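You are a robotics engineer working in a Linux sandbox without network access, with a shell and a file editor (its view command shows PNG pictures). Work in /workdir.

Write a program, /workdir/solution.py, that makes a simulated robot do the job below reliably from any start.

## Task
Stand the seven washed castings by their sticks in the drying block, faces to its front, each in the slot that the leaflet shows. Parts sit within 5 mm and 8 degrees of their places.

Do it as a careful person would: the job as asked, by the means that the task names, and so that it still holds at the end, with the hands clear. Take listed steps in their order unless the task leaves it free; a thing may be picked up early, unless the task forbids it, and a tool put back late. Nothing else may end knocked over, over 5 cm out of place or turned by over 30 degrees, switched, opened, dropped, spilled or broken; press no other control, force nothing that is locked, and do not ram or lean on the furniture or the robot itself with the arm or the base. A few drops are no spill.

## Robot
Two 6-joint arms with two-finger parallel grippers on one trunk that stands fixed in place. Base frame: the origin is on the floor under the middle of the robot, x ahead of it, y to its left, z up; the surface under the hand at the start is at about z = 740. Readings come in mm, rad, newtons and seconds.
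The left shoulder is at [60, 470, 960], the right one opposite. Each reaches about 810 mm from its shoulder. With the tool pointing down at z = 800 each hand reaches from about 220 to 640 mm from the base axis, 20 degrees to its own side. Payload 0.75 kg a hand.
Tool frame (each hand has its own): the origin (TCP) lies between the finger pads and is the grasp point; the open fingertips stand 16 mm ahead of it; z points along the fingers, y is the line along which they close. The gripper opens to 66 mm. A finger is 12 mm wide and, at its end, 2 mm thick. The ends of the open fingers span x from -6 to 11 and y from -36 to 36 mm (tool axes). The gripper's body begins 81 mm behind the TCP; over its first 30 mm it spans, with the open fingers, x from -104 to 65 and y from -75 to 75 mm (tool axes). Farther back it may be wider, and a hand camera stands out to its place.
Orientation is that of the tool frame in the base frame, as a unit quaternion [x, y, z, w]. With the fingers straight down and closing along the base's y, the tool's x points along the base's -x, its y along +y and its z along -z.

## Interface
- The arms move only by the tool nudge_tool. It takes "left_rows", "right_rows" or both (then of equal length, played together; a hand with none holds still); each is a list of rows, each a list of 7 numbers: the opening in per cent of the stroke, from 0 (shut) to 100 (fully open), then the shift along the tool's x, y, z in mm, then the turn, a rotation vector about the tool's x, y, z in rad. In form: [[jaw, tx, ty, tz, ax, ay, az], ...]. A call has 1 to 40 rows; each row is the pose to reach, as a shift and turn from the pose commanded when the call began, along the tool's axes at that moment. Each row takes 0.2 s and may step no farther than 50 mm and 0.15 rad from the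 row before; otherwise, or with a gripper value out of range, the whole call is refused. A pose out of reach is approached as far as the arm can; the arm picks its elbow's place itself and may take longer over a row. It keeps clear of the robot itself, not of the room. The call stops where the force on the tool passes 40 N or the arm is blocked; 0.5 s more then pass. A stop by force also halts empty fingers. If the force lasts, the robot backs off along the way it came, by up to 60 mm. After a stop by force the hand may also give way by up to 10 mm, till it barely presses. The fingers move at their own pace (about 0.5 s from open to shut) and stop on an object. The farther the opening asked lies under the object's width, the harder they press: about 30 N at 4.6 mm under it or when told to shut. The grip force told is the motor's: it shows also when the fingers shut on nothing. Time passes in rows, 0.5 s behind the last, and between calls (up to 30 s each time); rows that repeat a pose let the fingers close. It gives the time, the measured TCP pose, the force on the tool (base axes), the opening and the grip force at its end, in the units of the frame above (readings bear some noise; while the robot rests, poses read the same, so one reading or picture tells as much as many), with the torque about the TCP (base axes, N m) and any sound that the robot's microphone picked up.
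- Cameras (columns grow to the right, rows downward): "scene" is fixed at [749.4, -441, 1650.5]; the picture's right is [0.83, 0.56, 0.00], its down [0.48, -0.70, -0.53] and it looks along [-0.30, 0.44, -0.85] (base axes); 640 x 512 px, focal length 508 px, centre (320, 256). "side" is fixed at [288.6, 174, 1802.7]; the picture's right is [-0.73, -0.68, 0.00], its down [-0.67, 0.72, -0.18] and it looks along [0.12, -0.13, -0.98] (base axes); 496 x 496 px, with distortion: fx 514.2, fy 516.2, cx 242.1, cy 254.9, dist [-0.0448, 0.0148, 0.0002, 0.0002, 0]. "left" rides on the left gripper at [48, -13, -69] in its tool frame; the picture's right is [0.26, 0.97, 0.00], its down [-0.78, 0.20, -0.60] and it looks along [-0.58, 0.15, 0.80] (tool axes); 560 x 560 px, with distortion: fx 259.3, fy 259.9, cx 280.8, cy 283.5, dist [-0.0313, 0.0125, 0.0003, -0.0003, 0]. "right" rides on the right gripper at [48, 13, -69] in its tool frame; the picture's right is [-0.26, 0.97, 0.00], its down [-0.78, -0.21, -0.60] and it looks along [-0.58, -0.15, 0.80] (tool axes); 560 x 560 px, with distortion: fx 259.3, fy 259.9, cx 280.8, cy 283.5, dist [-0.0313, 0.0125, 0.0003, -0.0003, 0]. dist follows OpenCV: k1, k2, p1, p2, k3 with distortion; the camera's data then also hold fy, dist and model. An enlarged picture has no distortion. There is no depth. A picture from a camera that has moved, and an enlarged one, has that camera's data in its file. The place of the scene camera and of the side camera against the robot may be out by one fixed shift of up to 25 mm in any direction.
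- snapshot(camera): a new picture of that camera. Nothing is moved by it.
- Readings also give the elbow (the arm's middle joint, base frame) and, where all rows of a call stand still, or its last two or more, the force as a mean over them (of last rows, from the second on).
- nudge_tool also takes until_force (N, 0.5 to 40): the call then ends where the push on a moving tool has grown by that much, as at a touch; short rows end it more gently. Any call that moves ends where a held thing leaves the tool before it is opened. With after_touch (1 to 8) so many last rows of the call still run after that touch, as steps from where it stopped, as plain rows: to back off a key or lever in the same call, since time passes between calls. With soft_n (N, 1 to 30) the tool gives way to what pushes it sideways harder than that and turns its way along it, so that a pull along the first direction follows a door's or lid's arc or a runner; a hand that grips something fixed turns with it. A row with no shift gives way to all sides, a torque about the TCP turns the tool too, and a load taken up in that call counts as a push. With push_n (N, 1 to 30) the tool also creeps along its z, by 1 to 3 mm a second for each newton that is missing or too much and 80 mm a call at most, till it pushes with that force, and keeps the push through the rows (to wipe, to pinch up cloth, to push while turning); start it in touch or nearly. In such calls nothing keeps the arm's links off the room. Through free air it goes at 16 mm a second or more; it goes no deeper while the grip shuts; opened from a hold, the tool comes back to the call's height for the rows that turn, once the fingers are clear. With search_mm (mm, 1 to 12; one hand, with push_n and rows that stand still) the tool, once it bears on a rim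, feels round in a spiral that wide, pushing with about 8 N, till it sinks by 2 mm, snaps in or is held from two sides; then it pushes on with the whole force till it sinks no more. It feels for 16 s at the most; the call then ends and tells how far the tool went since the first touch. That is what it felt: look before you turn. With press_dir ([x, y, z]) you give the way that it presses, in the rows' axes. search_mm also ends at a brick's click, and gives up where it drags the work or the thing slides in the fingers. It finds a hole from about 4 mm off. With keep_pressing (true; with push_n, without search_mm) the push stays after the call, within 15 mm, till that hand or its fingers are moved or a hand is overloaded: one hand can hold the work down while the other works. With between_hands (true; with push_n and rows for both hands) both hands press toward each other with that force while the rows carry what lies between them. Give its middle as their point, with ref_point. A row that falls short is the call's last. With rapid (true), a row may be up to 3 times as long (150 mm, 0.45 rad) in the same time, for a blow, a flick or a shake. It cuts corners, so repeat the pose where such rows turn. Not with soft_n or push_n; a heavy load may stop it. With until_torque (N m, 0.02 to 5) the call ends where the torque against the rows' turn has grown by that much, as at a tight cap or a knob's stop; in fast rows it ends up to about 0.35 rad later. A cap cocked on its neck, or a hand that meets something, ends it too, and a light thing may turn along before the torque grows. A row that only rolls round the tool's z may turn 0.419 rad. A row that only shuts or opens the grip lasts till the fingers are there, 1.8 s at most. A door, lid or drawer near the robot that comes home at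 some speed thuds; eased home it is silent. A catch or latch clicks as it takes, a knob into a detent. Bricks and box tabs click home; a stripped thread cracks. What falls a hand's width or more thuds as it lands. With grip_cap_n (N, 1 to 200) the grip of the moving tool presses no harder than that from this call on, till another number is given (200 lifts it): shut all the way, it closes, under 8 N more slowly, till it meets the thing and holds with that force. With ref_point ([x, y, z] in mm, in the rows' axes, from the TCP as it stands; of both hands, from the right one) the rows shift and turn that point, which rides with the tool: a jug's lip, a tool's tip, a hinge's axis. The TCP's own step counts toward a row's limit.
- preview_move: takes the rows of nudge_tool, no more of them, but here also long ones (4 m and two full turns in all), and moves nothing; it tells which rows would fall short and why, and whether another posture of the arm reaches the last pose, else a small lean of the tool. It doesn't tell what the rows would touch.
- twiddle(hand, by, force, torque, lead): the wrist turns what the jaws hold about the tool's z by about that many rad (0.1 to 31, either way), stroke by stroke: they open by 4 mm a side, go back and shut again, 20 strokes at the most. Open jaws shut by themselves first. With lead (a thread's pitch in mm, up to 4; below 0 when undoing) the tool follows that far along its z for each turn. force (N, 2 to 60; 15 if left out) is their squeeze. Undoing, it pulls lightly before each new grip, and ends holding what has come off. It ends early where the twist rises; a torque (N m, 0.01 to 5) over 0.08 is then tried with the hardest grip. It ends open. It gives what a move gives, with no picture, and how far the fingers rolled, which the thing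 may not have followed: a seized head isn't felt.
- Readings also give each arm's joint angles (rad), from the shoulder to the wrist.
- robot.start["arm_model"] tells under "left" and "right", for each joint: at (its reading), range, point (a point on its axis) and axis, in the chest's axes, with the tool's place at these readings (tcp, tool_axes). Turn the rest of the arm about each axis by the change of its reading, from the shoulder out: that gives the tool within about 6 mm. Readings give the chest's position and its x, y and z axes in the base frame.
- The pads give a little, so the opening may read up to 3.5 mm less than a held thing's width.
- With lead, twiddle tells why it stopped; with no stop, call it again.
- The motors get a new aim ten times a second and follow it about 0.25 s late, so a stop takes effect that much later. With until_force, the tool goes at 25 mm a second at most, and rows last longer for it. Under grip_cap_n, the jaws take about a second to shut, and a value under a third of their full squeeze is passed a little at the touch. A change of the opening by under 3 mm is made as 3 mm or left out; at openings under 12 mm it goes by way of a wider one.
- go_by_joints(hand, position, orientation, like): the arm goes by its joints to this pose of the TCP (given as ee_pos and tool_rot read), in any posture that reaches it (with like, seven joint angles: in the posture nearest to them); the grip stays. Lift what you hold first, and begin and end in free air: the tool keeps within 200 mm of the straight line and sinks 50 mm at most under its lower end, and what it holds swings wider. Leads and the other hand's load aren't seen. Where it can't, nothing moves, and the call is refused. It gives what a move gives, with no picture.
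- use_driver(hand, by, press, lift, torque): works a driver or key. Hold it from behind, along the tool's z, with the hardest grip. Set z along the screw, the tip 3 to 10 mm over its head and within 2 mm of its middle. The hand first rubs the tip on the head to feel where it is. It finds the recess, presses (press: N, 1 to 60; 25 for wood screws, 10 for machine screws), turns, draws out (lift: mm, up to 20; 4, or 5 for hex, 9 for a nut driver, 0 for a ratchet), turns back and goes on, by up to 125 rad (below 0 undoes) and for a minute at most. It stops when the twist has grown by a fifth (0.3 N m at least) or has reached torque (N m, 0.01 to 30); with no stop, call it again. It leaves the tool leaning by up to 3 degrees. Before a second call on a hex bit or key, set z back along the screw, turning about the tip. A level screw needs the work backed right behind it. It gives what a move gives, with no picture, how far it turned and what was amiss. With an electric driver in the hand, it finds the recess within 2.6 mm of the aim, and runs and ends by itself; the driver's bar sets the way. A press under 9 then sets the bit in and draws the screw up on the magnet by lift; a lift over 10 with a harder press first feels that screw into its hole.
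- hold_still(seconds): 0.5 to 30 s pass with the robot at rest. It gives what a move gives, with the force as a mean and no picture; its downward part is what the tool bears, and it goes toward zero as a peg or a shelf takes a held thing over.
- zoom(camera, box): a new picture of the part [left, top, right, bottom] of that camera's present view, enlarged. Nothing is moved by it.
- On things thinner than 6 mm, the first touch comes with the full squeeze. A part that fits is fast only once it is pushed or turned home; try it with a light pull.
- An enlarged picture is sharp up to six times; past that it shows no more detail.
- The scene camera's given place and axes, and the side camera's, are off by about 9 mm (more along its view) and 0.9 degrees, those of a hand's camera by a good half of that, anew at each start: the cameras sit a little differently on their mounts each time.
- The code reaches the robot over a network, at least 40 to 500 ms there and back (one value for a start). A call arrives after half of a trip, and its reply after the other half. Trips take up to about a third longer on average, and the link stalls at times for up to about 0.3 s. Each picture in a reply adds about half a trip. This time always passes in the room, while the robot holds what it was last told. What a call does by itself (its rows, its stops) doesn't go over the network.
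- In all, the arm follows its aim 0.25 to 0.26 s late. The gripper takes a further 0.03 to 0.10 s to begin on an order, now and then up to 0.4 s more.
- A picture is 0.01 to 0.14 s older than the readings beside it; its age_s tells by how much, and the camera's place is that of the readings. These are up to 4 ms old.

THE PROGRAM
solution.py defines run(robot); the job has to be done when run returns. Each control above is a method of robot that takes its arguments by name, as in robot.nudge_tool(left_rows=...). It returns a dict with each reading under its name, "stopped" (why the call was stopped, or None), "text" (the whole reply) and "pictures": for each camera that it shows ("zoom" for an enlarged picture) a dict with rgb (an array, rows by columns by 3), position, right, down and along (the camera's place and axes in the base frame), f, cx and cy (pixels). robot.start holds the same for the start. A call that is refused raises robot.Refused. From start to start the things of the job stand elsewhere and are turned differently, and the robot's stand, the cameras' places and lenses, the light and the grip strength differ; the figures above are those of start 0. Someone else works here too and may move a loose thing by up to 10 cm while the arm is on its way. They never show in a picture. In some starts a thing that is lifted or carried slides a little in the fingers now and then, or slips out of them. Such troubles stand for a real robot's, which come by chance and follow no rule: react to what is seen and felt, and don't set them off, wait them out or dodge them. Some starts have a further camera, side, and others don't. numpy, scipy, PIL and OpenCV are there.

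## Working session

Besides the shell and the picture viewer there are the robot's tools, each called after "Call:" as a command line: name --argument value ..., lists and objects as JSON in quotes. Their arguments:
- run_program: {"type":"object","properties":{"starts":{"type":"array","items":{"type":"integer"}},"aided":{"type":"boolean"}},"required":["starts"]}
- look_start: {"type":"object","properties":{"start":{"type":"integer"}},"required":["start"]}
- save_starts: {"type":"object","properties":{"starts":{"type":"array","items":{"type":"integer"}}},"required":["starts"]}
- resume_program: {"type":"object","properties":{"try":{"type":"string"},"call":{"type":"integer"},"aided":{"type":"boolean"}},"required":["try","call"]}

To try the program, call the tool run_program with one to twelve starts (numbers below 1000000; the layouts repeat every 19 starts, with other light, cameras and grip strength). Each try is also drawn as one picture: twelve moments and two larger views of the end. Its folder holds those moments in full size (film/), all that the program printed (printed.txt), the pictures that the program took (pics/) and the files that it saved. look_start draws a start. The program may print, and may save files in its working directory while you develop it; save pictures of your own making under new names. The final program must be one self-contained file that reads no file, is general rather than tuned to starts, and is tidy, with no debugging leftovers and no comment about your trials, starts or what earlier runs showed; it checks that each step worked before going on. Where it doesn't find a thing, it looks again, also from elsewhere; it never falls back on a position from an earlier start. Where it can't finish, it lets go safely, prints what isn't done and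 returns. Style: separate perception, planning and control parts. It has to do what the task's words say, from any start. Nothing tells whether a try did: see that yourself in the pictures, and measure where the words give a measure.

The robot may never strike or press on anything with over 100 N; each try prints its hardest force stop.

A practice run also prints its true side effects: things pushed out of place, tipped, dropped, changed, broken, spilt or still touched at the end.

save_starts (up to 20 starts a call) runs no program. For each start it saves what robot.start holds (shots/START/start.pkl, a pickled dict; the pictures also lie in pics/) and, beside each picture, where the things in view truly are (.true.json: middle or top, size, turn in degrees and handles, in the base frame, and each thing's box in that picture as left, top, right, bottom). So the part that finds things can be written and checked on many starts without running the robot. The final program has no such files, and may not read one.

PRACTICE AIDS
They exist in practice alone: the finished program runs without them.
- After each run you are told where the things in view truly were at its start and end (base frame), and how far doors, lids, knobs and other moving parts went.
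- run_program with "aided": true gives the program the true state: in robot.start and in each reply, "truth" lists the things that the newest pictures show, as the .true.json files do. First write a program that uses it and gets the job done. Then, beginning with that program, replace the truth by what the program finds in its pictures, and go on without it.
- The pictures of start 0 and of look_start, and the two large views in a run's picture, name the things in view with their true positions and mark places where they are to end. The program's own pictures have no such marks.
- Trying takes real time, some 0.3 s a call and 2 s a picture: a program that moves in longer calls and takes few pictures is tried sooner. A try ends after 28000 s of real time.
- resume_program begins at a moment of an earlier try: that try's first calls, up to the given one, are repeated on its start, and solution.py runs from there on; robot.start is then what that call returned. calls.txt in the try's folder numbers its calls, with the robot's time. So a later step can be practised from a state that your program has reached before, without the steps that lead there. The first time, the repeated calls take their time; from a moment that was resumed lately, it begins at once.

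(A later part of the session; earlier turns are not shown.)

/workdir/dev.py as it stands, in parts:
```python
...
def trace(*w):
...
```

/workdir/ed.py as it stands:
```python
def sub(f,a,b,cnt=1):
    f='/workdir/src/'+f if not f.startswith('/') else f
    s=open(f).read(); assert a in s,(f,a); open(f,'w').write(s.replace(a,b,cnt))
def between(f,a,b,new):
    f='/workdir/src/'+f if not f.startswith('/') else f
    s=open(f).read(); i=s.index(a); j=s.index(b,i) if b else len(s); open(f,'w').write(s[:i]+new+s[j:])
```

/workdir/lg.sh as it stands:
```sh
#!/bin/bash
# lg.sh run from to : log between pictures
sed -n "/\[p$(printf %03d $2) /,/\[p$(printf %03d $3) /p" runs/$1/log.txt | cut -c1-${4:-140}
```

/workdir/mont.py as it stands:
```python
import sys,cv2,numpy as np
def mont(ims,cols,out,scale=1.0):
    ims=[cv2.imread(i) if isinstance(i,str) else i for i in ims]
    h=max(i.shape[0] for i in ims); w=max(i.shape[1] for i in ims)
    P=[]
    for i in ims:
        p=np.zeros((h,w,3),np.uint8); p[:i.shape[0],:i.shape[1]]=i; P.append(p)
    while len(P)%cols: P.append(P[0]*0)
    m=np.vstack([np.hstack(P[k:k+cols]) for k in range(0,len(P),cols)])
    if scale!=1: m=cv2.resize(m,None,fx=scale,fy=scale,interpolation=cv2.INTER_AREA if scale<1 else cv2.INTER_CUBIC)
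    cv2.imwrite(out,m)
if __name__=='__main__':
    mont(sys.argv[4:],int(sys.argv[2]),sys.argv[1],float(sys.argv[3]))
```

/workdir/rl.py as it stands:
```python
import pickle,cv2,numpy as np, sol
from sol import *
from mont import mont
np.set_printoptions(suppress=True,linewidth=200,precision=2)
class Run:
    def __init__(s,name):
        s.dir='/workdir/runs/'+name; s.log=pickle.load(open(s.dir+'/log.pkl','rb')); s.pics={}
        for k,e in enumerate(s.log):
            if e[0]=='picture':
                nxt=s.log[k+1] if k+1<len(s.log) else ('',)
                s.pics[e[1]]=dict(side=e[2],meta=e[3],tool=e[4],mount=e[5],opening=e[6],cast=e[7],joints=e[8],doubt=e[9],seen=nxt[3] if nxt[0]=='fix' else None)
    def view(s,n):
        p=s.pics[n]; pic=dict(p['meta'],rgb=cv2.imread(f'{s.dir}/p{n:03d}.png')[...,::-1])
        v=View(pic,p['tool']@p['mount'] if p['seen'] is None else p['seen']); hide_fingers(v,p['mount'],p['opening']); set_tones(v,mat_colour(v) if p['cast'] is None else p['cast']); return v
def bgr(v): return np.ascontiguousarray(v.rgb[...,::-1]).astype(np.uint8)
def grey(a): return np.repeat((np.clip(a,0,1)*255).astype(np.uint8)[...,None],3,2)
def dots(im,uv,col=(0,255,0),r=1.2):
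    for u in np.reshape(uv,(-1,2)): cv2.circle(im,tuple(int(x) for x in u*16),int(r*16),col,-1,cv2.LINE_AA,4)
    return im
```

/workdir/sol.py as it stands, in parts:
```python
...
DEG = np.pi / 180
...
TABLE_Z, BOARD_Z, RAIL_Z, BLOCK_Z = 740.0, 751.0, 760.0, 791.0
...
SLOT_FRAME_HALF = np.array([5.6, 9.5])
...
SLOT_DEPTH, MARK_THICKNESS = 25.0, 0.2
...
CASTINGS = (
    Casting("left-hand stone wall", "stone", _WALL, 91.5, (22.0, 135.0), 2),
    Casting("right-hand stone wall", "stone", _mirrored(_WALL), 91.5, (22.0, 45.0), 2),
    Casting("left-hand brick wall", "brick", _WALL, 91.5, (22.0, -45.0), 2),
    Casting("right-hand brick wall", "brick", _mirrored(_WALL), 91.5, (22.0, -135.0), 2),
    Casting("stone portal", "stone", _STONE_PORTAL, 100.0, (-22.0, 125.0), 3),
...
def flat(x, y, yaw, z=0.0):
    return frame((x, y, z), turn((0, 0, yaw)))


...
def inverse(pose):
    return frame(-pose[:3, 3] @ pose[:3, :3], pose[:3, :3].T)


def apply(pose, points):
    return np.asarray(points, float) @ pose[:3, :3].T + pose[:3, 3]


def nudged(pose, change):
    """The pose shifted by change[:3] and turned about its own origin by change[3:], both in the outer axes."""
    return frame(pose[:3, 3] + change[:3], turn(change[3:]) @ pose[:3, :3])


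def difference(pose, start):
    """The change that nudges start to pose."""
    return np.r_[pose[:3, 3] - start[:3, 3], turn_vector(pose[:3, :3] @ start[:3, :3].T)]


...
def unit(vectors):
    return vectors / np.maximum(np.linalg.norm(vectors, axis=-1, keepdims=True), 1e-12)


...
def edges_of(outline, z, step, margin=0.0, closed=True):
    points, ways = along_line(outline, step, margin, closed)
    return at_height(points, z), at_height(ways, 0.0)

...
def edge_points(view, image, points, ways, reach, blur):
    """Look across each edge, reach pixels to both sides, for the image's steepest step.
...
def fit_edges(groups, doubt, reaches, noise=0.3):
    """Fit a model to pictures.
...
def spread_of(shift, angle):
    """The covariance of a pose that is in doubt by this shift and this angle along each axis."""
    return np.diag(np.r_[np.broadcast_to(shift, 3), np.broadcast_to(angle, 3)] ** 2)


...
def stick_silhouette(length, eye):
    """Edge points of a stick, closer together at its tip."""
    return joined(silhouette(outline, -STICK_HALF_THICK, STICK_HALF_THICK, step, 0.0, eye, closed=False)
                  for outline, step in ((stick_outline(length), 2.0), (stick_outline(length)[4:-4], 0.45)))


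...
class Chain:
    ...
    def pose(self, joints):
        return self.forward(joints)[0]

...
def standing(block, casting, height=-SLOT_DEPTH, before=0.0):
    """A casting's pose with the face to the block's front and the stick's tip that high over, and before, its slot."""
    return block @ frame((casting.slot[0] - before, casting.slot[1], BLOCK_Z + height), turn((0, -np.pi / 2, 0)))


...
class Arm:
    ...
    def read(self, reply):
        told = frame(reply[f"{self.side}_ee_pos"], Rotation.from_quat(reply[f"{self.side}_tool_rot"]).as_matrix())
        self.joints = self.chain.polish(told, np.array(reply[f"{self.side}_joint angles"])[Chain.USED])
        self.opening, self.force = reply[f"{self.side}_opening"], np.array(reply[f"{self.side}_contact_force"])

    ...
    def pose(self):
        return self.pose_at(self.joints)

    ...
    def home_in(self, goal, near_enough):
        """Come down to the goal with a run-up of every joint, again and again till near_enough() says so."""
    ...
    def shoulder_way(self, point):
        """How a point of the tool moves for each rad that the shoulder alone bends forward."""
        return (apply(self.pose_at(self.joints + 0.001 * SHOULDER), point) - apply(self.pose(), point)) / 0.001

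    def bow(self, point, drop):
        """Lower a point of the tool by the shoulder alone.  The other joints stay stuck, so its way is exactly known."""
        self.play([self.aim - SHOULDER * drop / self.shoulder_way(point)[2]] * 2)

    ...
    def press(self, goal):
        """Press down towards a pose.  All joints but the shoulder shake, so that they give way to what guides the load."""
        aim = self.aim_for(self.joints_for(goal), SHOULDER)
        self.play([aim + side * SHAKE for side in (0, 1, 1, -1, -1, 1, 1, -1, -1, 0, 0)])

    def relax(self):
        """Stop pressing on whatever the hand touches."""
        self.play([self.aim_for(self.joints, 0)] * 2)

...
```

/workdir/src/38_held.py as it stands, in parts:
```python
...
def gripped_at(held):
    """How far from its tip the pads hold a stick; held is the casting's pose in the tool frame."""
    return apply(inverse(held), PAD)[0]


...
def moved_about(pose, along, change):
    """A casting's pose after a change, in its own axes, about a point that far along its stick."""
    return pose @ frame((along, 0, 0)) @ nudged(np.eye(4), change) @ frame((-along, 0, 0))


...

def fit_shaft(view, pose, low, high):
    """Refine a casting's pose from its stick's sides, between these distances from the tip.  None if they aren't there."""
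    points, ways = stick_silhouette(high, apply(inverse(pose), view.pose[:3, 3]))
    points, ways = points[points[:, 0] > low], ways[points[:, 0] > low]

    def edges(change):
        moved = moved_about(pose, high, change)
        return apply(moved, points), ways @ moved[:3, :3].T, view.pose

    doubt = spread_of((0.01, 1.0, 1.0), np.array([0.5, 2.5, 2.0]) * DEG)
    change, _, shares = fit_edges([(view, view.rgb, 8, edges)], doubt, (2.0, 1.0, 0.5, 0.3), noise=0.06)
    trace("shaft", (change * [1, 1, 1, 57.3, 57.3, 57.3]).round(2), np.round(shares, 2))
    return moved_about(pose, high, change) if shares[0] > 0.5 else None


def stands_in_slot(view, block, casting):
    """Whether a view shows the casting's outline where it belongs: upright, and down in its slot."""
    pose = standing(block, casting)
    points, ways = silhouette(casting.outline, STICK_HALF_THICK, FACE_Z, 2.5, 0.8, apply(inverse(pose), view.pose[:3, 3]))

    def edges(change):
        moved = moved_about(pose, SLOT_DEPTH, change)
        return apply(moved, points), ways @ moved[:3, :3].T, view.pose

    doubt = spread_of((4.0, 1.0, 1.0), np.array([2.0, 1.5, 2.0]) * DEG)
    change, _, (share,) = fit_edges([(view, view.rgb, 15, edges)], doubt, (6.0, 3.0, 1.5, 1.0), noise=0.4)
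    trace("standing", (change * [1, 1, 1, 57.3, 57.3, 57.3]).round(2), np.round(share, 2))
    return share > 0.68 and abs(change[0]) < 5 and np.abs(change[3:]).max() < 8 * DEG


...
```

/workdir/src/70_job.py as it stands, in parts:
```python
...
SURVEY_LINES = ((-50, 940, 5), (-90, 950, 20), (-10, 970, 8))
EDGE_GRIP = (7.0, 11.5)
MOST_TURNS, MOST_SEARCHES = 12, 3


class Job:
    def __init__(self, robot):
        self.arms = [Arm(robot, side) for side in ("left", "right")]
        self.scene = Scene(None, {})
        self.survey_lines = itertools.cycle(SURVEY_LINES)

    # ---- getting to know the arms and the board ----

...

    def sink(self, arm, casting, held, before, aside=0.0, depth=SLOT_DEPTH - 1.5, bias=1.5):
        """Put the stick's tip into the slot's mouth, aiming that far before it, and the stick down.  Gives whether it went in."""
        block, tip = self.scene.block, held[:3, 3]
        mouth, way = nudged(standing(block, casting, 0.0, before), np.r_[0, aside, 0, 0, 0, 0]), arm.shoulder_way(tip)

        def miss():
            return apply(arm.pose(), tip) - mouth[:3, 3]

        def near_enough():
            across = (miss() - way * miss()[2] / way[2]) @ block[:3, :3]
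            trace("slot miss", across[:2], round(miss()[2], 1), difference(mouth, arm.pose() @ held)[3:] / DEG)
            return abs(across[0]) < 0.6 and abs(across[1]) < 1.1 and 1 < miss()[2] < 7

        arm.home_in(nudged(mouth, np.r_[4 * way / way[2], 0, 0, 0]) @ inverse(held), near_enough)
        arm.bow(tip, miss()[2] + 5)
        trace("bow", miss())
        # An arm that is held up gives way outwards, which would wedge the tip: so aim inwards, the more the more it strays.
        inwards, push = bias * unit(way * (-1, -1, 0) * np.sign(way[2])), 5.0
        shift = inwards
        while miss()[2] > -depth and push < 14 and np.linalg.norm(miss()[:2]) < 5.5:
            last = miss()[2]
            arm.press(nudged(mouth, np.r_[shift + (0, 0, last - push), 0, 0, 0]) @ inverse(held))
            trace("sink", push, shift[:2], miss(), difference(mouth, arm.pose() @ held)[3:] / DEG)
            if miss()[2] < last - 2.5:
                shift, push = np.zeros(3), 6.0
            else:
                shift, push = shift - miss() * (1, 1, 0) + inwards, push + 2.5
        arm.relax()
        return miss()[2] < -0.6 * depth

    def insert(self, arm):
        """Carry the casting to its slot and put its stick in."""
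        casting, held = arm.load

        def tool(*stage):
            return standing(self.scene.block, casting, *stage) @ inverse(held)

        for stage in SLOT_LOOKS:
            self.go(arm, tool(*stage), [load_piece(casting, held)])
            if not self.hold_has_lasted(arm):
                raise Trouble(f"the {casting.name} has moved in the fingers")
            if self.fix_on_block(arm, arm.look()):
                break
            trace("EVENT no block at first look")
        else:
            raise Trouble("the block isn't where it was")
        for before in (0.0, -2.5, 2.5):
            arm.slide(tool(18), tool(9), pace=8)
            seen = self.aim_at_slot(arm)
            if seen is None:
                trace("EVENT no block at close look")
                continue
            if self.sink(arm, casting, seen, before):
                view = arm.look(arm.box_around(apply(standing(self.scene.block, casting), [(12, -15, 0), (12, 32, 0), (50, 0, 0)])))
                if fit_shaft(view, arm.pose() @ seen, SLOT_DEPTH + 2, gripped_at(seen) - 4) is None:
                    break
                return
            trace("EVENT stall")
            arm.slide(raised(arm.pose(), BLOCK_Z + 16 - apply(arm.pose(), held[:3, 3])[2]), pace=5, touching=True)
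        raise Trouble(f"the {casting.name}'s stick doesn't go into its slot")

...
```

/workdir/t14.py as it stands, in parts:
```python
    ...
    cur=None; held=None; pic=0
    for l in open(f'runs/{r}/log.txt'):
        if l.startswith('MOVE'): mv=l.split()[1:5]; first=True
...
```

View /workdir/v/a.png

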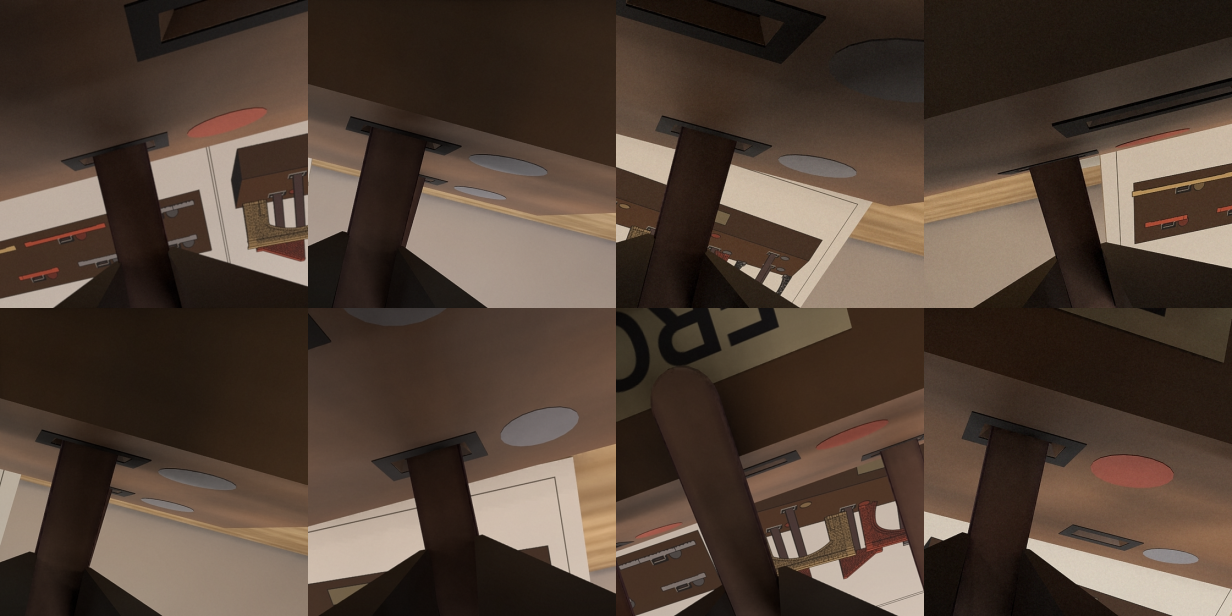

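```bash
cd /workdir && cat > t15.py <<'E'
import sys,glob,re,os
from rl import *
def test(view,block,casting):
    front=np.add(casting.slot,[(-SLOT_FRAME_HALF[0],3.0),(-SLOT_FRAME_HALF[0],-3.0)])
    points,ways=edges_of(front,BLOCK_Z,0.5,closed=False)
    points=apply(block,points); ways=ways@block[:3,:3].T
    scale=view.focal[0]/np.linalg.norm(points[0]-view.pose[:3,3])
    h=edge_points(view,-np.log(view.rgb[...,0]+8),points,ways,1.5*scale,1.5)[2]
    return np.percentile(h,25)
for d in sorted(glob.glob('runs/01[457]_*')):
    if not os.path.exists(d+'/log.pkl'): continue
    R=Run(os.path.basename(d)); txt=open(d+'/log.txt').read()
    out=[]
    for m in re.finditer(r'\[p(\d+) [^\n]*\nshaft',txt):
        n=int(m.group(1)); k=int(re.findall(r'MOVE (\d)',txt[:m.start()])[-1])
        sc=re.findall(r'scene \[\s*(\S+)\s+(\S+?)\s*\]',txt[:m.start()])
        b=flat(float(sc[-1][0]),float(sc[-1][1]),0) if sc else flat(68,0,0)
        v=R.view(n)
        out.append('%d: %.2f'%(n,test(v,b,CASTINGS[k])))
    print(d[5:],' | '.join(out))
E
python t15.py
```

```text
014_start1 32: 0.89 | 40: 0.83 | 53: 0.81 | 66: 1.20 | 82: 1.07 | 90: 0.86 | 98: 1.12
014_start11 25: 0.67 | 33: 1.01 | 61: 0.72 | 69: 1.07 | 77: 0.76 | 118: 1.07 | 126: 0.84
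014_start4 25: 0.98 | 33: 1.19 | 46: 1.00 | 54: 1.17 | 62: 0.85 | 70: 1.07 | 78: 0.96
015_start10 25: 1.16 | 56: 1.13 | 108: 0.07 | 143: 1.13 | 151: 0.99 | 204: 1.06
015_start15 37: 0.71 | 51: 1.19 | 65: 1.17 | 79: 0.69 | 87: 0.95 | 115: 0.87 | 235: 1.09
015_start18 
015_start2 25: 1.07 | 33: 0.98 | 47: 0.98 | 61: 0.02 | 69: 0.92 | 97: 0.97 | 105: 1.02
015_start6 25: 1.05 | 53: 1.07 | 67: 1.26 | 81: 1.07 | 89: 0.96 | 97: 1.14 | 105: 0.96
015_start9 
017_start18 34: 0.99 | 51: 1.02 | 68: 1.00 | 234: 0.95 | 286: 0.88 | 303: 0.03 | 356: 1.07
017_start9 975: 1.03 | 1228: 1.13
```

```bash
cd /workdir && python mont.py v/a.png 3 0.7 runs/015_start2/p{060,061,062}.png; ./lg.sh 015_start2 60 63 140 | grep -v "miss \[" | tail -22;  ./lg.sh 015_start10 107 109 140 | grep -v "miss \[" | tail -18
```

```text
  t=386.7 left tcp [ 84.8 134.5 838.8] o 8.8 F [-1.3, 3.4, 1.4] e [ -2   5   5   7  -5 -15]  
sink 6.0 -10.3 [-2.17 -0.02] [-0.77  0.31  0.69]
  t=389.5 left tcp [ 86.2 133.9 833.4] o 8.8 F [-1.8, 1.1, 4.3] e [-1  9 -1  7 -2 -7]  
sink 6.0 -15.6 [-3.77  0.51] [-0.85  0.5   0.65]
  t=392.2 left tcp [ 88.4 133.5 829.1] o 8.8 F [-4.6, 2.7, 6.7] e [-2 11  1 -7  5 -5]  
sink 6.0 -19.8 [-6.75  0.45] [-1.34  1.32  0.89]
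  t=395.0 left tcp [ 89.2 133.2 828.2] o 8.8 F [-4.5, 4.5, 5.9] e [  1   0   1  15   3 -19]  
sink 6.0 -20.7 [-7.87  0.43] [-1.63  1.63  0.71]
  t=397.8 left tcp [ 91.2 133.4 823.8] o 8.8 F [-3.8, 5.3, 9.6] e [ -2  -2   5   0   6 -12]  
sink 11.0 -24.9 [-10.78  -0.13] [-2.    2.51  0.77]
  t=398.8 left tcp [ 91.1 133.5 824.2] o 8.8 F [-2.1, -1.3, -1.1] e [ 0 25  4 10 -3 -6]  
  [p061 left f=819 tcp [ 90.8 133.3 824.8]]
shaft [ 0.   -0.14  2.59 -0.09  5.99 -0.62] [1.]
  t=400.1 left tcp [ 91.2 133.2 824.6] o 23.9 F [0.5, -2.0, -1.2] e [ 0 25  5  7 -3 -3]  
  t=402.3 left tcp [ 64.5 133.  836.8] o 23.9 F [2.6, -4.6, -4.5] e [-2 45 -1 -1 -7 -6]  
  t=404.1 left tcp [ 39.7 133.8 848.2] o 49.9 F [2.3, -5.2, -3.8] e [-2 40  2  1 -5 -2]  
  [p062 left f=259 tcp [ 39.3 133.8 848.9]]
standing [ 0.29 -0.71  0.74 -0.25 -1.2  -2.72] 1.0
MOVE 5 left 50 25 None
  t=410.3 left tcp [-52.8 263.2 880.2] o 23.9 F [-3.5, 2.3, 1.1] e [ 2  1 13 -3 -4  5]  
  t=412.9 left tcp [-16.  263.2 813.7] o 23.9 F [-3.8, 2.1, 2.6] e [ 4  3 13  1  0  8]  
  [p063 left f=259 tcp [-15.8 263.1 813.6]]
sink 6.0 -7.8 [-5.36 -0.66] [ 0.96  1.   -0.24]
  t=759.3 right tcp [  85.9 -133.8  833.6] o 9.0 F [-2.5, -0.1, 2.6] e [ 0  3  9 -1 -3 -3]  
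sink 6.0 -13.8 [-6.23  0.15] [ 1.41  1.16 -0.5 ]
  t=762.5 right tcp [  86.5 -132.9  829.5] o 9.1 F [-4.5, -1.8, 5.6] e [ 2  2  5  1  1 -3]  
sink 6.0 -17.8 [-7.28 -0.54] [ 1.65  1.57 -0.62]
  t=765.7 right tcp [  89.  -132.3  827.4] o 9.1 F [-3.3, -2.7, 7.0] e [-1  0  3 -2  2 -9]  
sink 6.0 -19.7 [-10.48  -0.76] [ 2.04  2.24 -0.78]
  t=768.9 right tcp [  91.3 -132.3  826.2] o 9.1 F [-3.7, -4.4, 7.8] e [ 0 -1  6 -4  5 -5]  
sink 6.0 -20.7 [-13.53  -0.42] [ 2.38  3.06 -0.84]
  t=772.2 right tcp [  94.6 -132.4  822.2] o 9.1 F [-4.3, -3.0, 7.3] e [-2 -5  2  3  4 -8]  
sink 11.0 -24.6 [-17.56  -0.31] [ 2.38  3.8  -0.58]
  t=773.5 right tcp [  94.6 -132.7  822.1] o 9.0 F [-3.0, -1.9, -0.5] e [ 2 25  7  8 -2  0]  
  [p108 right f=719 tcp [  93.9 -132.4  822.4]]
shaft [0.   0.25 4.43 0.13 8.96 1.27] [1.]
  t=775.7 right tcp [  94.7 -132.7  822.4] o 24.0 F [-0.1, -2.1, 0.7] e [ 1 24  8  4 -2  4]  
  t=778.3 right tcp [  67.8 -132.   835.4] o 24.0 F [2.3, 4.7, -3.2] e [-3 42  0 -2 -7  0]  
  t=780.4 right tcp [  42.9 -132.2  845.3] o 50.0 F [2.8, 4.9, -3.7] e [-3 42  0  1 -7  3]  
  [p109 right f=259 tcp [  42.2 -132.   845.4]]
```

View /workdir/v/a.png

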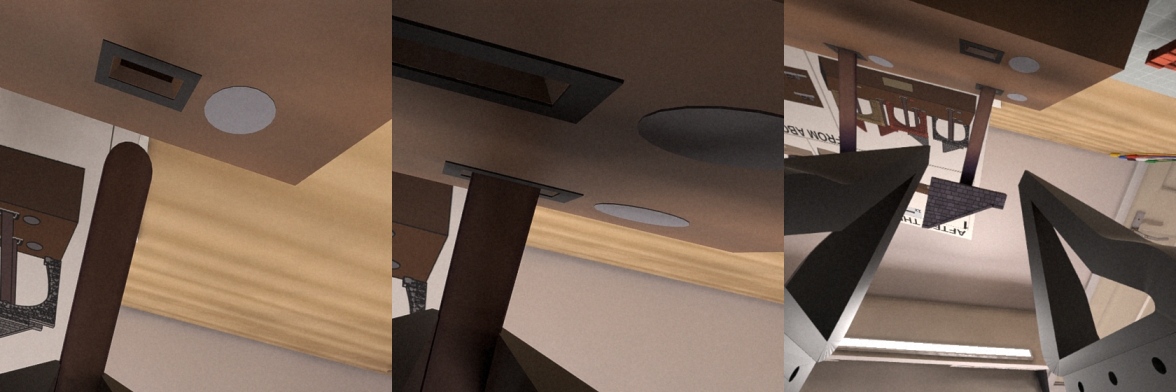

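```bash
cd /workdir && cp -r src src_v3 && cat > /tmp/e.py <<'E'
from ed import *
between('38_held.py','def fit_shaft','def stands_in_slot','''def goes_into_slot(view, block, casting, pose, high):
    """Whether a view shows a stick's sides at this pose, up to that far from its tip, and the slot's frame whole before it."""
    points, ways = stick_silhouette(high, apply(inverse(pose), view.pose[:3, 3]))
    points, ways = points[points[:, 0] > SLOT_DEPTH + 2], ways[points[:, 0] > SLOT_DEPTH + 2]

    def edges(change):
        moved = moved_about(pose, high, change)
        return apply(moved, points), ways @ moved[:3, :3].T, view.pose

    doubt = spread_of((0.01, 1.0, 1.0), np.array([0.5, 2.5, 2.0]) * DEG)
    change, _, (share,) = fit_edges([(view, view.rgb, 8, edges)], doubt, (2.0, 1.0, 0.5, 0.3), noise=0.06)
    front, along = edges_of(np.add(casting.slot, [(-SLOT_FRAME_HALF[0], y) for y in (3, -3)]), BLOCK_Z, 0.5, closed=False)
    front = apply(block, front)
    reach = 2.5 * view.focal[0] / np.linalg.norm(front[0] - view.pose[:3, 3])
    steps = edge_points(view, -np.log(view.rgb[..., 0] + 8), front, along @ block[:3, :3].T, reach, 1.5)[2]
    trace("shaft", (change * [1, 1, 1, 57.3, 57.3, 57.3]).round(2), np.round(share, 2), np.percentile(steps, 25).round(2))
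    return share > 0.7 and np.percentile(steps, 25) > 0.25


''')
between('70_job.py','    def sink(self','    def insert(','''    def sink(self, arm, casting, held, behind):
        """Put the stick's tip into the slot's mouth, aiming that far behind it, and the stick down.  Gives whether it went in."""
        block, tip = self.scene.block, held[:3, 3]
        mouth, way = standing(block, casting, 0.0, -behind), arm.shoulder_way(tip)

        def miss():
            return apply(arm.pose(), tip) - mouth[:3, 3]

        def near_enough():
            across = (miss() - way * miss()[2] / way[2]) @ block[:3, :3]
            trace("slot miss", across[:2], round(miss()[2], 1), difference(mouth, arm.pose() @ held)[3:] / DEG)
            return abs(across[0]) < 0.6 and abs(across[1]) < 1.1 and 1 < miss()[2] < 7

        arm.home_in(nudged(mouth, np.r_[4 * way / way[2], 0, 0, 0]) @ inverse(held), near_enough)
        arm.bow(tip, miss()[2] + 5)
        trace("bow", behind, miss())
        # An arm that is held up gives way outwards, which would wedge the tip: so aim inwards, the more the more it strays.
        inwards, push = 1.5 * unit(way * (-1, -1, 0) * np.sign(way[2])), 5.0
        shift = inwards
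        while miss()[2] > 1.5 - SLOT_DEPTH and push < 12 and np.linalg.norm(miss()[:2]) < 5:
            last = miss()[2]
            arm.press(nudged(mouth, np.r_[shift + (0, 0, last - push), 0, 0, 0]) @ inverse(held))
            trace("sink", push, shift[:2], miss(), difference(mouth, arm.pose() @ held)[3:] / DEG)
            if miss()[2] < last - 2.5:
                shift, push = miss() * (0.3, 0.3, 0), 6.0
            else:
                shift, push = shift - miss() * (1, 1, 0) + inwards, push + 2.5
        arm.relax()
        return miss()[2] < -0.7 * SLOT_DEPTH

''')
sub('70_job.py','for before in (0.0, -2.5, 2.5):','for behind in itertools.islice(self.aims[casting], 3):')
sub('70_job.py','self.sink(arm, casting, seen, before)','self.sink(arm, casting, seen, behind)')
sub('70_job.py','''                if fit_shaft(view, arm.pose() @ seen, SLOT_DEPTH + 2, gripped_at(seen) - 4) is None:
                    break
                return
''','''                if goes_into_slot(view, self.scene.block, casting, arm.pose() @ seen, gripped_at(seen) - 4):
                    return
                break
''')
sub('70_job.py','''        self.survey_lines = itertools.cycle(SURVEY_LINES)
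''','''        self.survey_lines = itertools.cycle(SURVEY_LINES)
        self.aims = {casting: itertools.cycle(SLOT_AIMS) for casting in CASTINGS}
''')
sub('70_job.py','''EDGE_GRIP = (7.0, 11.5)
''','''EDGE_GRIP = (7.0, 11.5)
# How far behind a slot's middle the tip is aimed, attempt after attempt: the camera tells its distance least well.
SLOT_AIMS = (1.2, 3.2, 1.2, -0.8)
''')
E
PYTHONPATH=. python /tmp/e.py && python build.py dev.py && python lint.py && echo ok
```

```text
unused: ['_time']
ok
```

Call:
run_program --starts '[100,101,102,103,104,105,106,107,108,109]'

```text
start 100: the program ran to its end; ended at 1044 s after 603 calls; force stops 0; side effects: none; picture: runs/018_start100/film.png
truly, at the start (base frame, mm): drying block middle [492.0, -56.0, 771.0], turned -89.0 degrees; washed stone portal middle [420.0, 338.0, 764.0], turned -89.0 degrees; washed brick portal middle [419.0, 208.0, 764.0], turned -89.0 degrees; washed bridge face middle [431.0, -334.0, 764.0], turned -89.0 degrees; washed left-hand stone wall middle [378.0, -140.0, 764.0], turned -89.0 degrees; washed right-hand stone wall middle [440.0, -465.0, 764.0], turned -89.0 degrees; washed left-hand brick wall middle [373.0, 70.0, 764.0], turned -89.0 degrees; washed right-hand brick wall middle [375.0, -41.0, 764.0], turned -89.0 degrees; long work board middle [424.0, -57.0, 750.0], turned -89.0 degrees
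truly, at the end (base frame, mm): drying block middle [493.0, -56.0, 771.0], turned -89.0 degrees; washed stone portal middle [464.0, 69.0, 827.0], turned -89.0 degrees; washed brick portal middle [466.0, -44.0, 824.0], turned -89.0 degrees; washed bridge face middle [469.0, -174.0, 824.0], turned -89.0 degrees; washed left-hand stone wall middle [507.0, 81.0, 831.0], turned -89.0 degrees; washed right-hand stone wall middle [509.0, -11.0, 831.0], turned -89.0 degrees; washed left-hand brick wall middle [511.0, -100.0, 831.0], turned -89.0 degrees; washed right-hand brick wall middle [512.0, -192.0, 831.0], turned -89.0 degrees; red lead middle [621.0, 574.0, 742.0]; long work board middle [424.0, -57.0, 750.0], turned -89.0 degrees; white lead middle [621.0, 608.0, 742.0]; yellow lead middle [669.0, 557.0, 742.0]; green lead middle [621.0, 642.0, 742.0]; blue lead middle [669.0, 591.0, 742.0]
48 moved in hand -2 13
48 the left-hand brick wall has moved in the fingers
51 moved in hand 2 -9
69 moved in hand -1 7
77 moved in hand 2 1
77 the left-hand brick wall has moved in the fingers
79 moved in hand -2 3
111 the left arm was stopped: stopped in row 5 (left hand): the held
156 moved in hand 0 7
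156 the stone portal has moved in the fingers
159 moved in hand 0 6
193 survey incomplete
All seven castings stand in their slots.

start 101: the program ran to its end; ended at 1034 s after 505 calls; force stops 0; side effects: none; picture: runs/018_start101/film.png
truly, at the start (base frame, mm): drying block middle [493.0, 45.0, 771.0], turned -90.0 degrees; washed stone portal middle [429.0, 440.0, 764.0], turned -90.0 degrees; washed brick portal middle [426.0, 310.0, 764.0], turned -90.0 degrees; washed bridge face middle [426.0, -232.0, 764.0], turned -90.0 degrees; washed left-hand stone wall middle [377.0, -37.0, 764.0], turned -90.0 degrees; washed right-hand stone wall middle [433.0, -363.0, 764.0], turned -90.0 degrees; washed left-hand brick wall middle [377.0, 173.0, 764.0], turned -90.0 degrees; washed right-hand brick wall middle [377.0, 62.0, 764.0], turned -90.0 degrees; long work board middle [425.0, 45.0, 750.0], turned -90.0 degrees; yellow plug middle [391.0, 658.0, 746.0], turned -91.0 degrees; red plug middle [343.0, 675.0, 746.0], turned -91.0 degrees; blue plug middle [391.0, 692.0, 746.0], turned -91.0 degrees; white plug middle [343.0, 709.0, 746.0], turned -91.0 degrees
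truly, at the end (base frame, mm): drying block middle [494.0, 45.0, 771.0], turned -90.0 degrees; washed stone portal middle [467.0, 170.0, 827.0], turned -90.0 degrees; washed brick portal middle [467.0, 57.0, 824.0], turned -90.0 degrees; washed bridge face middle [467.0, -73.0, 824.0], turned -90.0 degrees; washed left-hand stone wall middle [511.0, 181.0, 831.0], turned -90.0 degrees; washed right-hand stone wall middle [511.0, 87.0, 831.0], turned -90.0 degrees; washed left-hand brick wall middle [511.0, 1.0, 831.0], turned -90.0 degrees; washed right-hand brick wall middle [510.0, -92.0, 831.0], turned -90.0 degrees; red plug middle [343.0, 675.0, 746.0], turned -91.0 degrees; white plug middle [343.0, 709.0, 746.0], turned -91.0 degrees; green plug middle [343.0, 743.0, 746.0], turned -91.0 degrees; long work board middle [425.0, 45.0, 750.0], turned -90.0 degrees
33 moved in hand 0 -1
79 moved in hand -1 4
79 the brick portal has moved in the fingers
106 the right arm was stopped: stopped in row 7 (right hand): the he
132 moved in hand -1 4
139 moved in hand -1 7
All seven castings stand in their slots.

start 102: the program ran to its end; ended at 658 s after 358 calls; force stops 0; side effects: none; picture: runs/018_start102/film.png
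truly, at the start (base frame, mm): drying block middle [493.0, 45.0, 771.0], turned -90.0 degrees; washed stone portal middle [429.0, 440.0, 764.0], turned -90.0 degrees; washed brick portal middle [426.0, 310.0, 764.0], turned -90.0 degrees; washed bridge face middle [426.0, -232.0, 764.0], turned -90.0 degrees; washed left-hand stone wall middle [377.0, -37.0, 764.0], turned -90.0 degrees; washed right-hand stone wall middle [433.0, -363.0, 764.0], turned -90.0 degrees; washed left-hand brick wall middle [377.0, 173.0, 764.0], turned -90.0 degrees; washed right-hand brick wall middle [377.0, 62.0, 764.0], turned -90.0 degrees; long work board middle [425.0, 45.0, 750.0], turned -90.0 degrees
truly, at the end (base frame, mm): drying block middle [493.0, 45.0, 771.0], turned -90.0 degrees; washed stone portal middle [466.0, 170.0, 827.0], turned -90.0 degrees; washed brick portal middle [467.0, 57.0, 824.0], turned -90.0 degrees; washed bridge face middle [467.0, -73.0, 824.0], turned -90.0 degrees; washed left-hand stone wall middle [510.0, 181.0, 831.0], turned -90.0 degrees; washed right-hand stone wall middle [510.0, 89.0, 831.0], turned -90.0 degrees; washed left-hand brick wall middle [510.0, 1.0, 831.0], turned -90.0 degrees; washed right-hand brick wall middle [510.0, -92.0, 831.0], turned -90.0 degrees; yellow plug middle [391.0, 658.0, 746.0], turned -91.0 degrees; red plug middle [343.0, 675.0, 746.0], turned -91.0 degrees; blue plug middle [391.0, 692.0, 746.0], turned -91.0 degrees; white plug middle [343.0, 709.0, 746.0], turned -91.0 degrees; black plug middle [391.0, 726.0, 746.0], turned -91.0 degrees; green plug middle [343.0, 743.0, 746.0], turned -91.0 degrees; long work board middle [425.0, 45.0, 750.0], turned -90.0 degrees
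32 moved in hand 0 -3
34 moved in hand 0 3
49 moved in hand 1 -1
51 moved in hand -2 0
All seven castings stand in their slots.

start 103: the program ran to its end; ended at 1337 s after 839 calls; force stops 0; side effects: none; picture: runs/018_start103/film.png
truly, at the start (base frame, mm): drying block middle [443.0, -5.0, 771.0], turned -90.0 degrees; washed stone portal middle [379.0, 390.0, 764.0], turned -90.0 degrees; washed brick portal middle [376.0, 260.0, 764.0], turned -90.0 degrees; washed bridge face middle [376.0, -282.0, 764.0], turned -90.0 degrees; washed left-hand stone wall middle [327.0, -87.0, 764.0], turned -90.0 degrees; washed right-hand stone wall middle [383.0, -413.0, 764.0], turned -90.0 degrees; washed left-hand brick wall middle [327.0, 123.0, 764.0], turned -90.0 degrees; washed right-hand brick wall middle [327.0, 12.0, 764.0], turned -90.0 degrees; long work board middle [375.0, -5.0, 750.0], turned -90.0 degrees; drying leaflet middle [653.0, -104.0, 873.0], turned -81.0 degrees
truly, at the end (base frame, mm): drying block middle [443.0, -5.0, 771.0], turned -90.0 degrees; washed stone portal middle [416.0, 120.0, 827.0], turned -90.0 degrees; washed brick portal middle [417.0, 7.0, 824.0], turned -90.0 degrees; washed bridge face middle [426.0, -122.0, 824.0], turned 90.0 degrees; washed left-hand stone wall middle [460.0, 131.0, 831.0], turned -90.0 degrees; washed right-hand stone wall middle [460.0, 39.0, 831.0], turned -90.0 degrees; washed left-hand brick wall middle [460.0, -49.0, 831.0], turned -90.0 degrees; washed right-hand brick wall middle [460.0, -141.0, 831.0], turned -90.0 degrees; yellow plug middle [341.0, 608.0, 746.0], turned -91.0 degrees; red plug middle [293.0, 625.0, 746.0], turned -91.0 degrees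; blue plug middle [341.0, 642.0, 746.0], turned -91.0 degrees; white plug middle [293.0, 659.0, 746.0], turned -91.0 degrees; black plug middle [341.0, 676.0, 746.0], turned -91.0 degrees; green plug middle [293.0, 693.0, 746.0], turned -91.0 degrees; red lead middle [571.0, 624.0, 742.0]; white lead middle [571.0, 658.0, 742.0]
21 the left arm was stopped: stopped in row 7 (left hand): the held
71 moved in hand 0 1
96 moved in hand -1 7
103 moved in hand -26 130
103 there is no place to lay the bridge face down
105 moved in hand 0 -45
105 there is no place to lay the bridge face down
107 moved in hand 0 0
107 there is no place to lay the bridge face down
109 moved in hand 0 0
109 there is no place to lay the bridge face down
135 moved in hand 3 -6
137 moved in hand -2 3
144 moved in hand 1 4
144 the bridge face has moved in the fingers
146 moved in hand 0 0
148 moved in hand 0 0
162 the bridge face isn't where it was
189 the bridge face doesn't seem to stand in its slot
201 survey incomplete
213 survey incomplete
225 survey incomplete
225 no move
237 survey incomplete
249 survey incomplete
261 survey incomplete
261 no move
273 survey incomplete
285 survey incomplete
297 survey incomplete
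297 no move
309 survey incomplete
321 survey incomplete
333 survey incomplete
Not done: the bridge face.

start 104: the program ran to its end; ended at 635 s after 332 calls; force stops 0; side effects: none; picture: runs/018_start104/film.png
truly, at the start (base frame, mm): drying block middle [441.0, -1.0, 771.0], turned -86.0 degrees; washed stone portal middle [352.0, 389.0, 764.0], turned -86.0 degrees; washed brick portal middle [357.0, 259.0, 764.0], turned -86.0 degrees; washed bridge face middle [391.0, -282.0, 764.0], turned -86.0 degrees; washed left-hand stone wall middle [330.0, -90.0, 764.0], turned -86.0 degrees; washed right-hand stone wall middle [406.0, -412.0, 764.0], turned -86.0 degrees; washed left-hand brick wall middle [317.0, 119.0, 764.0], turned -86.0 degrees; washed right-hand brick wall middle [324.0, 8.0, 764.0], turned -86.0 degrees; long work board middle [373.0, -6.0, 750.0], turned -86.0 degrees; drying leaflet middle [691.0, 1.0, 873.0], turned -94.0 degrees
truly, at the end (base frame, mm): drying block middle [441.0, -2.0, 771.0], turned -86.0 degrees; washed stone portal middle [406.0, 121.0, 827.0], turned -86.0 degrees; washed brick portal middle [414.0, 8.0, 824.0], turned -86.0 degrees; washed bridge face middle [422.0, -121.0, 824.0], turned -86.0 degrees; washed left-hand stone wall middle [449.0, 135.0, 831.0], turned -86.0 degrees; washed right-hand stone wall middle [455.0, 43.0, 831.0], turned -86.0 degrees; washed left-hand brick wall middle [461.0, -45.0, 831.0], turned -86.0 degrees; washed right-hand brick wall middle [466.0, -136.0, 831.0], turned -86.0 degrees; red lead middle [571.0, 624.0, 742.0]; white lead middle [571.0, 658.0, 742.0]; yellow lead middle [619.0, 607.0, 742.0]; blue lead middle [619.0,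 641.0, 742.0]; green lead middle [571.0, 692.0, 742.0]
All seven castings stand in their slots.

start 105: the program ran to its end; ended at 1401 s after 791 calls; force stops 0; side effects: none; picture: runs/018_start105/film.png
truly, at the start (base frame, mm): drying block middle [443.0, 45.0, 771.0], turned -90.0 degrees; washed stone portal middle [379.0, 440.0, 764.0], turned -90.0 degrees; washed brick portal middle [376.0, 310.0, 764.0], turned -90.0 degrees; washed bridge face middle [376.0, -232.0, 764.0], turned -90.0 degrees; washed left-hand stone wall middle [327.0, -37.0, 764.0], turned -90.0 degrees; washed right-hand stone wall middle [383.0, -363.0, 764.0], turned -90.0 degrees; washed left-hand brick wall middle [327.0, 173.0, 764.0], turned -90.0 degrees; washed right-hand brick wall middle [327.0, 62.0, 764.0], turned -90.0 degrees; long work board middle [375.0, 45.0, 750.0], turned -90.0 degrees
truly, at the end (base frame, mm): drying block middle [443.0, 45.0, 771.0], turned -90.0 degrees; washed stone portal middle [416.0, 170.0, 827.0], turned -90.0 degrees; washed brick portal middle [417.0, 57.0, 824.0], turned -90.0 degrees; washed bridge face middle [417.0, -72.0, 824.0], turned -90.0 degrees; washed left-hand stone wall middle [460.0, 181.0, 831.0], turned -90.0 degrees; washed right-hand stone wall middle [460.0, 89.0, 831.0], turned -90.0 degrees; washed left-hand brick wall middle [460.0, 1.0, 831.0], turned -90.0 degrees; washed right-hand brick wall middle [311.0, -87.0, 770.0], turned -2.0 degrees; yellow plug middle [341.0, 658.0, 746.0], turned -91.0 degrees; red plug middle [293.0, 675.0, 746.0], turned -91.0 degrees; blue plug middle [341.0, 692.0, 746.0], turned -91.0 degrees; long work board middle [375.0, 45.0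, 750.0], turned -90.0 degrees; red lead middle [571.0, 674.0, 742.0]; yellow lead middle [619.0, 657.0, 742.0]; white lead middle [571.0, 708.0, 742.0]
32 moved in hand 0 0
48 moved in hand 0 0
55 moved in hand 0 7
57 moved in hand 0 -3
63 moved in hand 1 4
65 moved in hand -1 0
73 stall
74 the right-hand brick wall has moved in the fingers
76 moved in hand -2 85
76 there is no place to lay the right-hand brick wall down
78 moved in hand 0 0
78 there is no place to lay the right-hand brick wall down
80 moved in hand 0 0
80 there is no place to lay the right-hand brick wall down
92 survey incomplete
104 survey incomplete
116 survey incomplete
131 no move
143 survey incomplete
155 survey incomplete
167 survey incomplete
167 no move
179 survey incomplete
191 survey incomplete
203 survey incomplete
203 no move
215 survey incomplete
227 survey incomplete
239 survey incomplete
245 moved in hand 3 7
245 the brick portal has moved in the fingers
247 moved in hand 0 0
249 moved in hand 0 -3
283 the left arm was stopped: stopped in row 8 (left hand): the held
Not done: the right-hand brick wall.

start 106: the program ran to its end; ended at 902 s after 484 calls; force stops 0; side effects: none; picture: runs/018_start106/film.png
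truly, at the start (base frame, mm): drying block middle [443.0, -5.0, 771.0], turned -90.0 degrees; washed stone portal middle [379.0, 390.0, 764.0], turned -90.0 degrees; washed brick portal middle [376.0, 260.0, 764.0], turned -90.0 degrees; washed bridge face middle [376.0, -282.0, 764.0], turned -90.0 degrees; washed left-hand stone wall middle [327.0, -87.0, 764.0], turned -90.0 degrees; washed right-hand stone wall middle [383.0, -413.0, 764.0], turned -90.0 degrees; washed left-hand brick wall middle [327.0, 123.0, 764.0], turned -90.0 degrees; washed right-hand brick wall middle [327.0, 12.0, 764.0], turned -90.0 degrees; long work board middle [375.0, -5.0, 750.0], turned -90.0 degrees; drying leaflet middle [687.0, 24.0, 873.0], turned -81.0 degrees
truly, at the end (base frame, mm): drying block middle [443.0, -5.0, 771.0], turned -90.0 degrees; washed stone portal middle [416.0, 120.0, 827.0], turned -90.0 degrees; washed brick portal middle [416.0, 7.0, 824.0], turned -90.0 degrees; washed bridge face middle [416.0, -123.0, 824.0], turned -90.0 degrees; washed left-hand stone wall middle [460.0, 131.0, 831.0], turned -90.0 degrees; washed right-hand stone wall middle [460.0, 38.0, 831.0], turned -90.0 degrees; washed left-hand brick wall middle [460.0, -49.0, 831.0], turned -90.0 degrees; washed right-hand brick wall middle [460.0, -141.0, 831.0], turned -90.0 degrees; yellow plug middle [341.0, 608.0, 746.0], turned -91.0 degrees; red plug middle [293.0, 625.0, 746.0], turned -91.0 degrees; blue plug middle [341.0, 642.0, 746.0], turned -91.0 degrees; white plug middle [293.0, 659.0, 746.0], turned -91.0 degrees; black plug middle [341.0, 676.0, 746.0], turned -91.0 degrees; green plug middle [293.0, 693.0, 746.0], turned -91.0 degrees; red lead middle [571.0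, 624.0, 742.0]; white lead middle [571.0, 658.0, 742.0]
33 moved in hand 0 3
33 the right-hand brick wall has moved in the fingers
78 moved in hand 9 1
78 the right-hand stone wall has moved in the fingers
125 moved in hand -1 85
127 moved in hand 0 0
129 the stone portal isn't where it was
All seven castings stand in their slots.

start 107: the program ran to its end; ended at 765 s after 443 calls; force stops 0; side effects: none; picture: runs/018_start107/film.png
truly, at the start (base frame, mm): drying block middle [493.0, -5.0, 771.0], turned -90.0 degrees; washed stone portal middle [428.0, 390.0, 764.0], turned -90.0 degrees; washed brick portal middle [426.0, 260.0, 764.0], turned -90.0 degrees; washed bridge face middle [426.0, -282.0, 764.0], turned -90.0 degrees; washed left-hand stone wall middle [377.0, -87.0, 764.0], turned -90.0 degrees; washed right-hand stone wall middle [433.0, -413.0, 764.0], turned -90.0 degrees; washed left-hand brick wall middle [377.0, 123.0, 764.0], turned -90.0 degrees; washed right-hand brick wall middle [377.0, 12.0, 764.0], turned -90.0 degrees; long work board middle [425.0, -5.0, 750.0], turned -90.0 degrees; yellow plug middle [390.0, 608.0, 746.0], turned -91.0 degrees
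truly, at the end (base frame, mm): drying block middle [494.0, -5.0, 771.0], turned -90.0 degrees; washed stone portal middle [466.0, 120.0, 827.0], turned -90.0 degrees; washed brick portal middle [467.0, 7.0, 824.0], turned -90.0 degrees; washed bridge face middle [467.0, -123.0, 824.0], turned -90.0 degrees; washed left-hand stone wall middle [510.0, 132.0, 831.0], turned -90.0 degrees; washed right-hand stone wall middle [510.0, 40.0, 831.0], turned -90.0 degrees; washed left-hand brick wall middle [510.0, -48.0, 831.0], turned -90.0 degrees; washed right-hand brick wall middle [510.0, -140.0, 831.0], turned -90.0 degrees; yellow plug middle [390.0, 608.0, 746.0], turned -91.0 degrees; red lead middle [621.0, 624.0, 742.0]; white lead middle [621.0, 658.0, 742.0]; yellow lead middle [669.0, 607.0, 742.0]
47 moved in hand 1 -3
49 moved in hand 0 3
100 the stone portal's stick doesn't go into its slot
136 survey incomplete
All seven castings stand in their slots.

start 108: the program ran to its end; ended at 1104 s after 556 calls; force stops 0; side effects: none; picture: runs/018_start108/film.png
truly, at the start (base frame, mm): drying block middle [440.0, -52.0, 771.0], turned -89.0 degrees; washed stone portal middle [368.0, 342.0, 764.0], turned -89.0 degrees; washed brick portal middle [367.0, 212.0, 764.0], turned -89.0 degrees; washed bridge face middle [378.0, -330.0, 764.0], turned -89.0 degrees; washed left-hand stone wall middle [325.0, -136.0, 764.0], turned -89.0 degrees; washed right-hand stone wall middle [388.0, -461.0, 764.0], turned -89.0 degrees; washed left-hand brick wall middle [321.0, 74.0, 764.0], turned -89.0 degrees; washed right-hand brick wall middle [323.0, -37.0, 764.0], turned -89.0 degrees; long work board middle [372.0, -53.0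, 750.0], turned -89.0 degrees
truly, at the end (base frame, mm): drying block middle [440.0, -51.0, 771.0], turned -89.0 degrees; washed stone portal middle [411.0, 73.0, 827.0], turned -90.0 degrees; washed brick portal middle [413.0, -40.0, 824.0], turned -89.0 degrees; washed bridge face middle [416.0, -170.0, 824.0], turned -89.0 degrees; washed left-hand stone wall middle [454.0, 85.0, 831.0], turned -89.0 degrees; washed right-hand stone wall middle [456.0, -7.0, 831.0], turned -89.0 degrees; washed left-hand brick wall middle [458.0, -95.0, 831.0], turned -89.0 degrees; washed right-hand brick wall middle [460.0, -187.0, 831.0], turned -89.0 degrees; yellow plug middle [340.0, 558.0, 746.0], turned -91.0 degrees; red plug middle [292.0, 575.0, 746.0], turned -91.0 degrees; blue plug middle [340.0, 592.0, 746.0], turned -91.0 degrees; white plug middle [292.0, 609.0, 746.0], turned -91.0 degrees; black plug middle [340.0, 626.0, 746.0], turned -91.0 degrees; green plug middle [292.0, 643.0, 746.0], turned -91.0 degrees; red lead middle [571.0, 574.0, 742.0]; white lead middle [571.0, 608.0, 742.0]
47 moved in hand 0 1
55 moved in hand -1 7
55 the left-hand brick wall has moved in the fingers
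57 moved in hand 0 -3
77 moved in hand 3 4
77 the left-hand brick wall has moved in the fingers
107 moved in hand 0 0
122 moved in hand 0 4
148 moved in hand 3 4
148 the stone portal has moved in the fingers
All seven castings stand in their slots.

start 109: the program ran to its end; ended at 711 s after 359 calls; force stops 0; side effects: none; picture: runs/018_start109/film.png
truly, at the start (base frame, mm): drying block middle [443.0, 45.0, 771.0], turned -90.0 degrees; washed stone portal middle [379.0, 440.0, 764.0], turned -90.0 degrees; washed brick portal middle [376.0, 310.0, 764.0], turned -90.0 degrees; washed bridge face middle [376.0, -232.0, 764.0], turned -90.0 degrees; washed left-hand stone wall middle [327.0, -37.0, 764.0], turned -90.0 degrees; washed right-hand stone wall middle [383.0, -363.0, 764.0], turned -90.0 degrees; washed left-hand brick wall middle [327.0, 173.0, 764.0], turned -90.0 degrees; washed right-hand brick wall middle [327.0, 62.0, 764.0], turned -90.0 degrees; long work board middle [375.0, 45.0, 750.0], turned -90.0 degrees; drying leaflet middle [757.0, 98.0, 873.0], turned -76.0 degrees
truly, at the end (base frame, mm): drying block middle [443.0, 45.0, 771.0], turned -90.0 degrees; washed stone portal middle [416.0, 170.0, 827.0], turned -90.0 degrees; washed brick portal middle [417.0, 57.0, 824.0], turned -90.0 degrees; washed bridge face middle [417.0, -72.0, 824.0], turned -90.0 degrees; washed left-hand stone wall middle [460.0, 182.0, 831.0], turned -90.0 degrees; washed right-hand stone wall middle [460.0, 89.0, 831.0], turned -90.0 degrees; washed left-hand brick wall middle [460.0, 1.0, 831.0], turned -90.0 degrees; washed right-hand brick wall middle [460.0, -92.0, 831.0], turned -90.0 degrees; yellow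 plug middle [341.0, 658.0, 746.0], turned -91.0 degrees; red plug middle [293.0, 675.0, 746.0], turned -91.0 degrees; blue plug middle [341.0, 692.0, 746.0], turned -91.0 degrees; white plug middle [293.0, 709.0, 746.0], turned -91.0 degrees; black plug middle [341.0, 726.0, 746.0], turned -91.0 degrees; long work board middle [375.0, 45.0, 750.0], turned -90.0 degrees; green plug middle [293.0, 743.0, 746.0], turned -91.0 degrees; red lead middle [571.0, 674.0, 742.0]
32 moved in hand 0 0
34 moved in hand 0 0
49 moved in hand 0 0
66 moved in hand 0 3
All seven castings stand in their slots.
```

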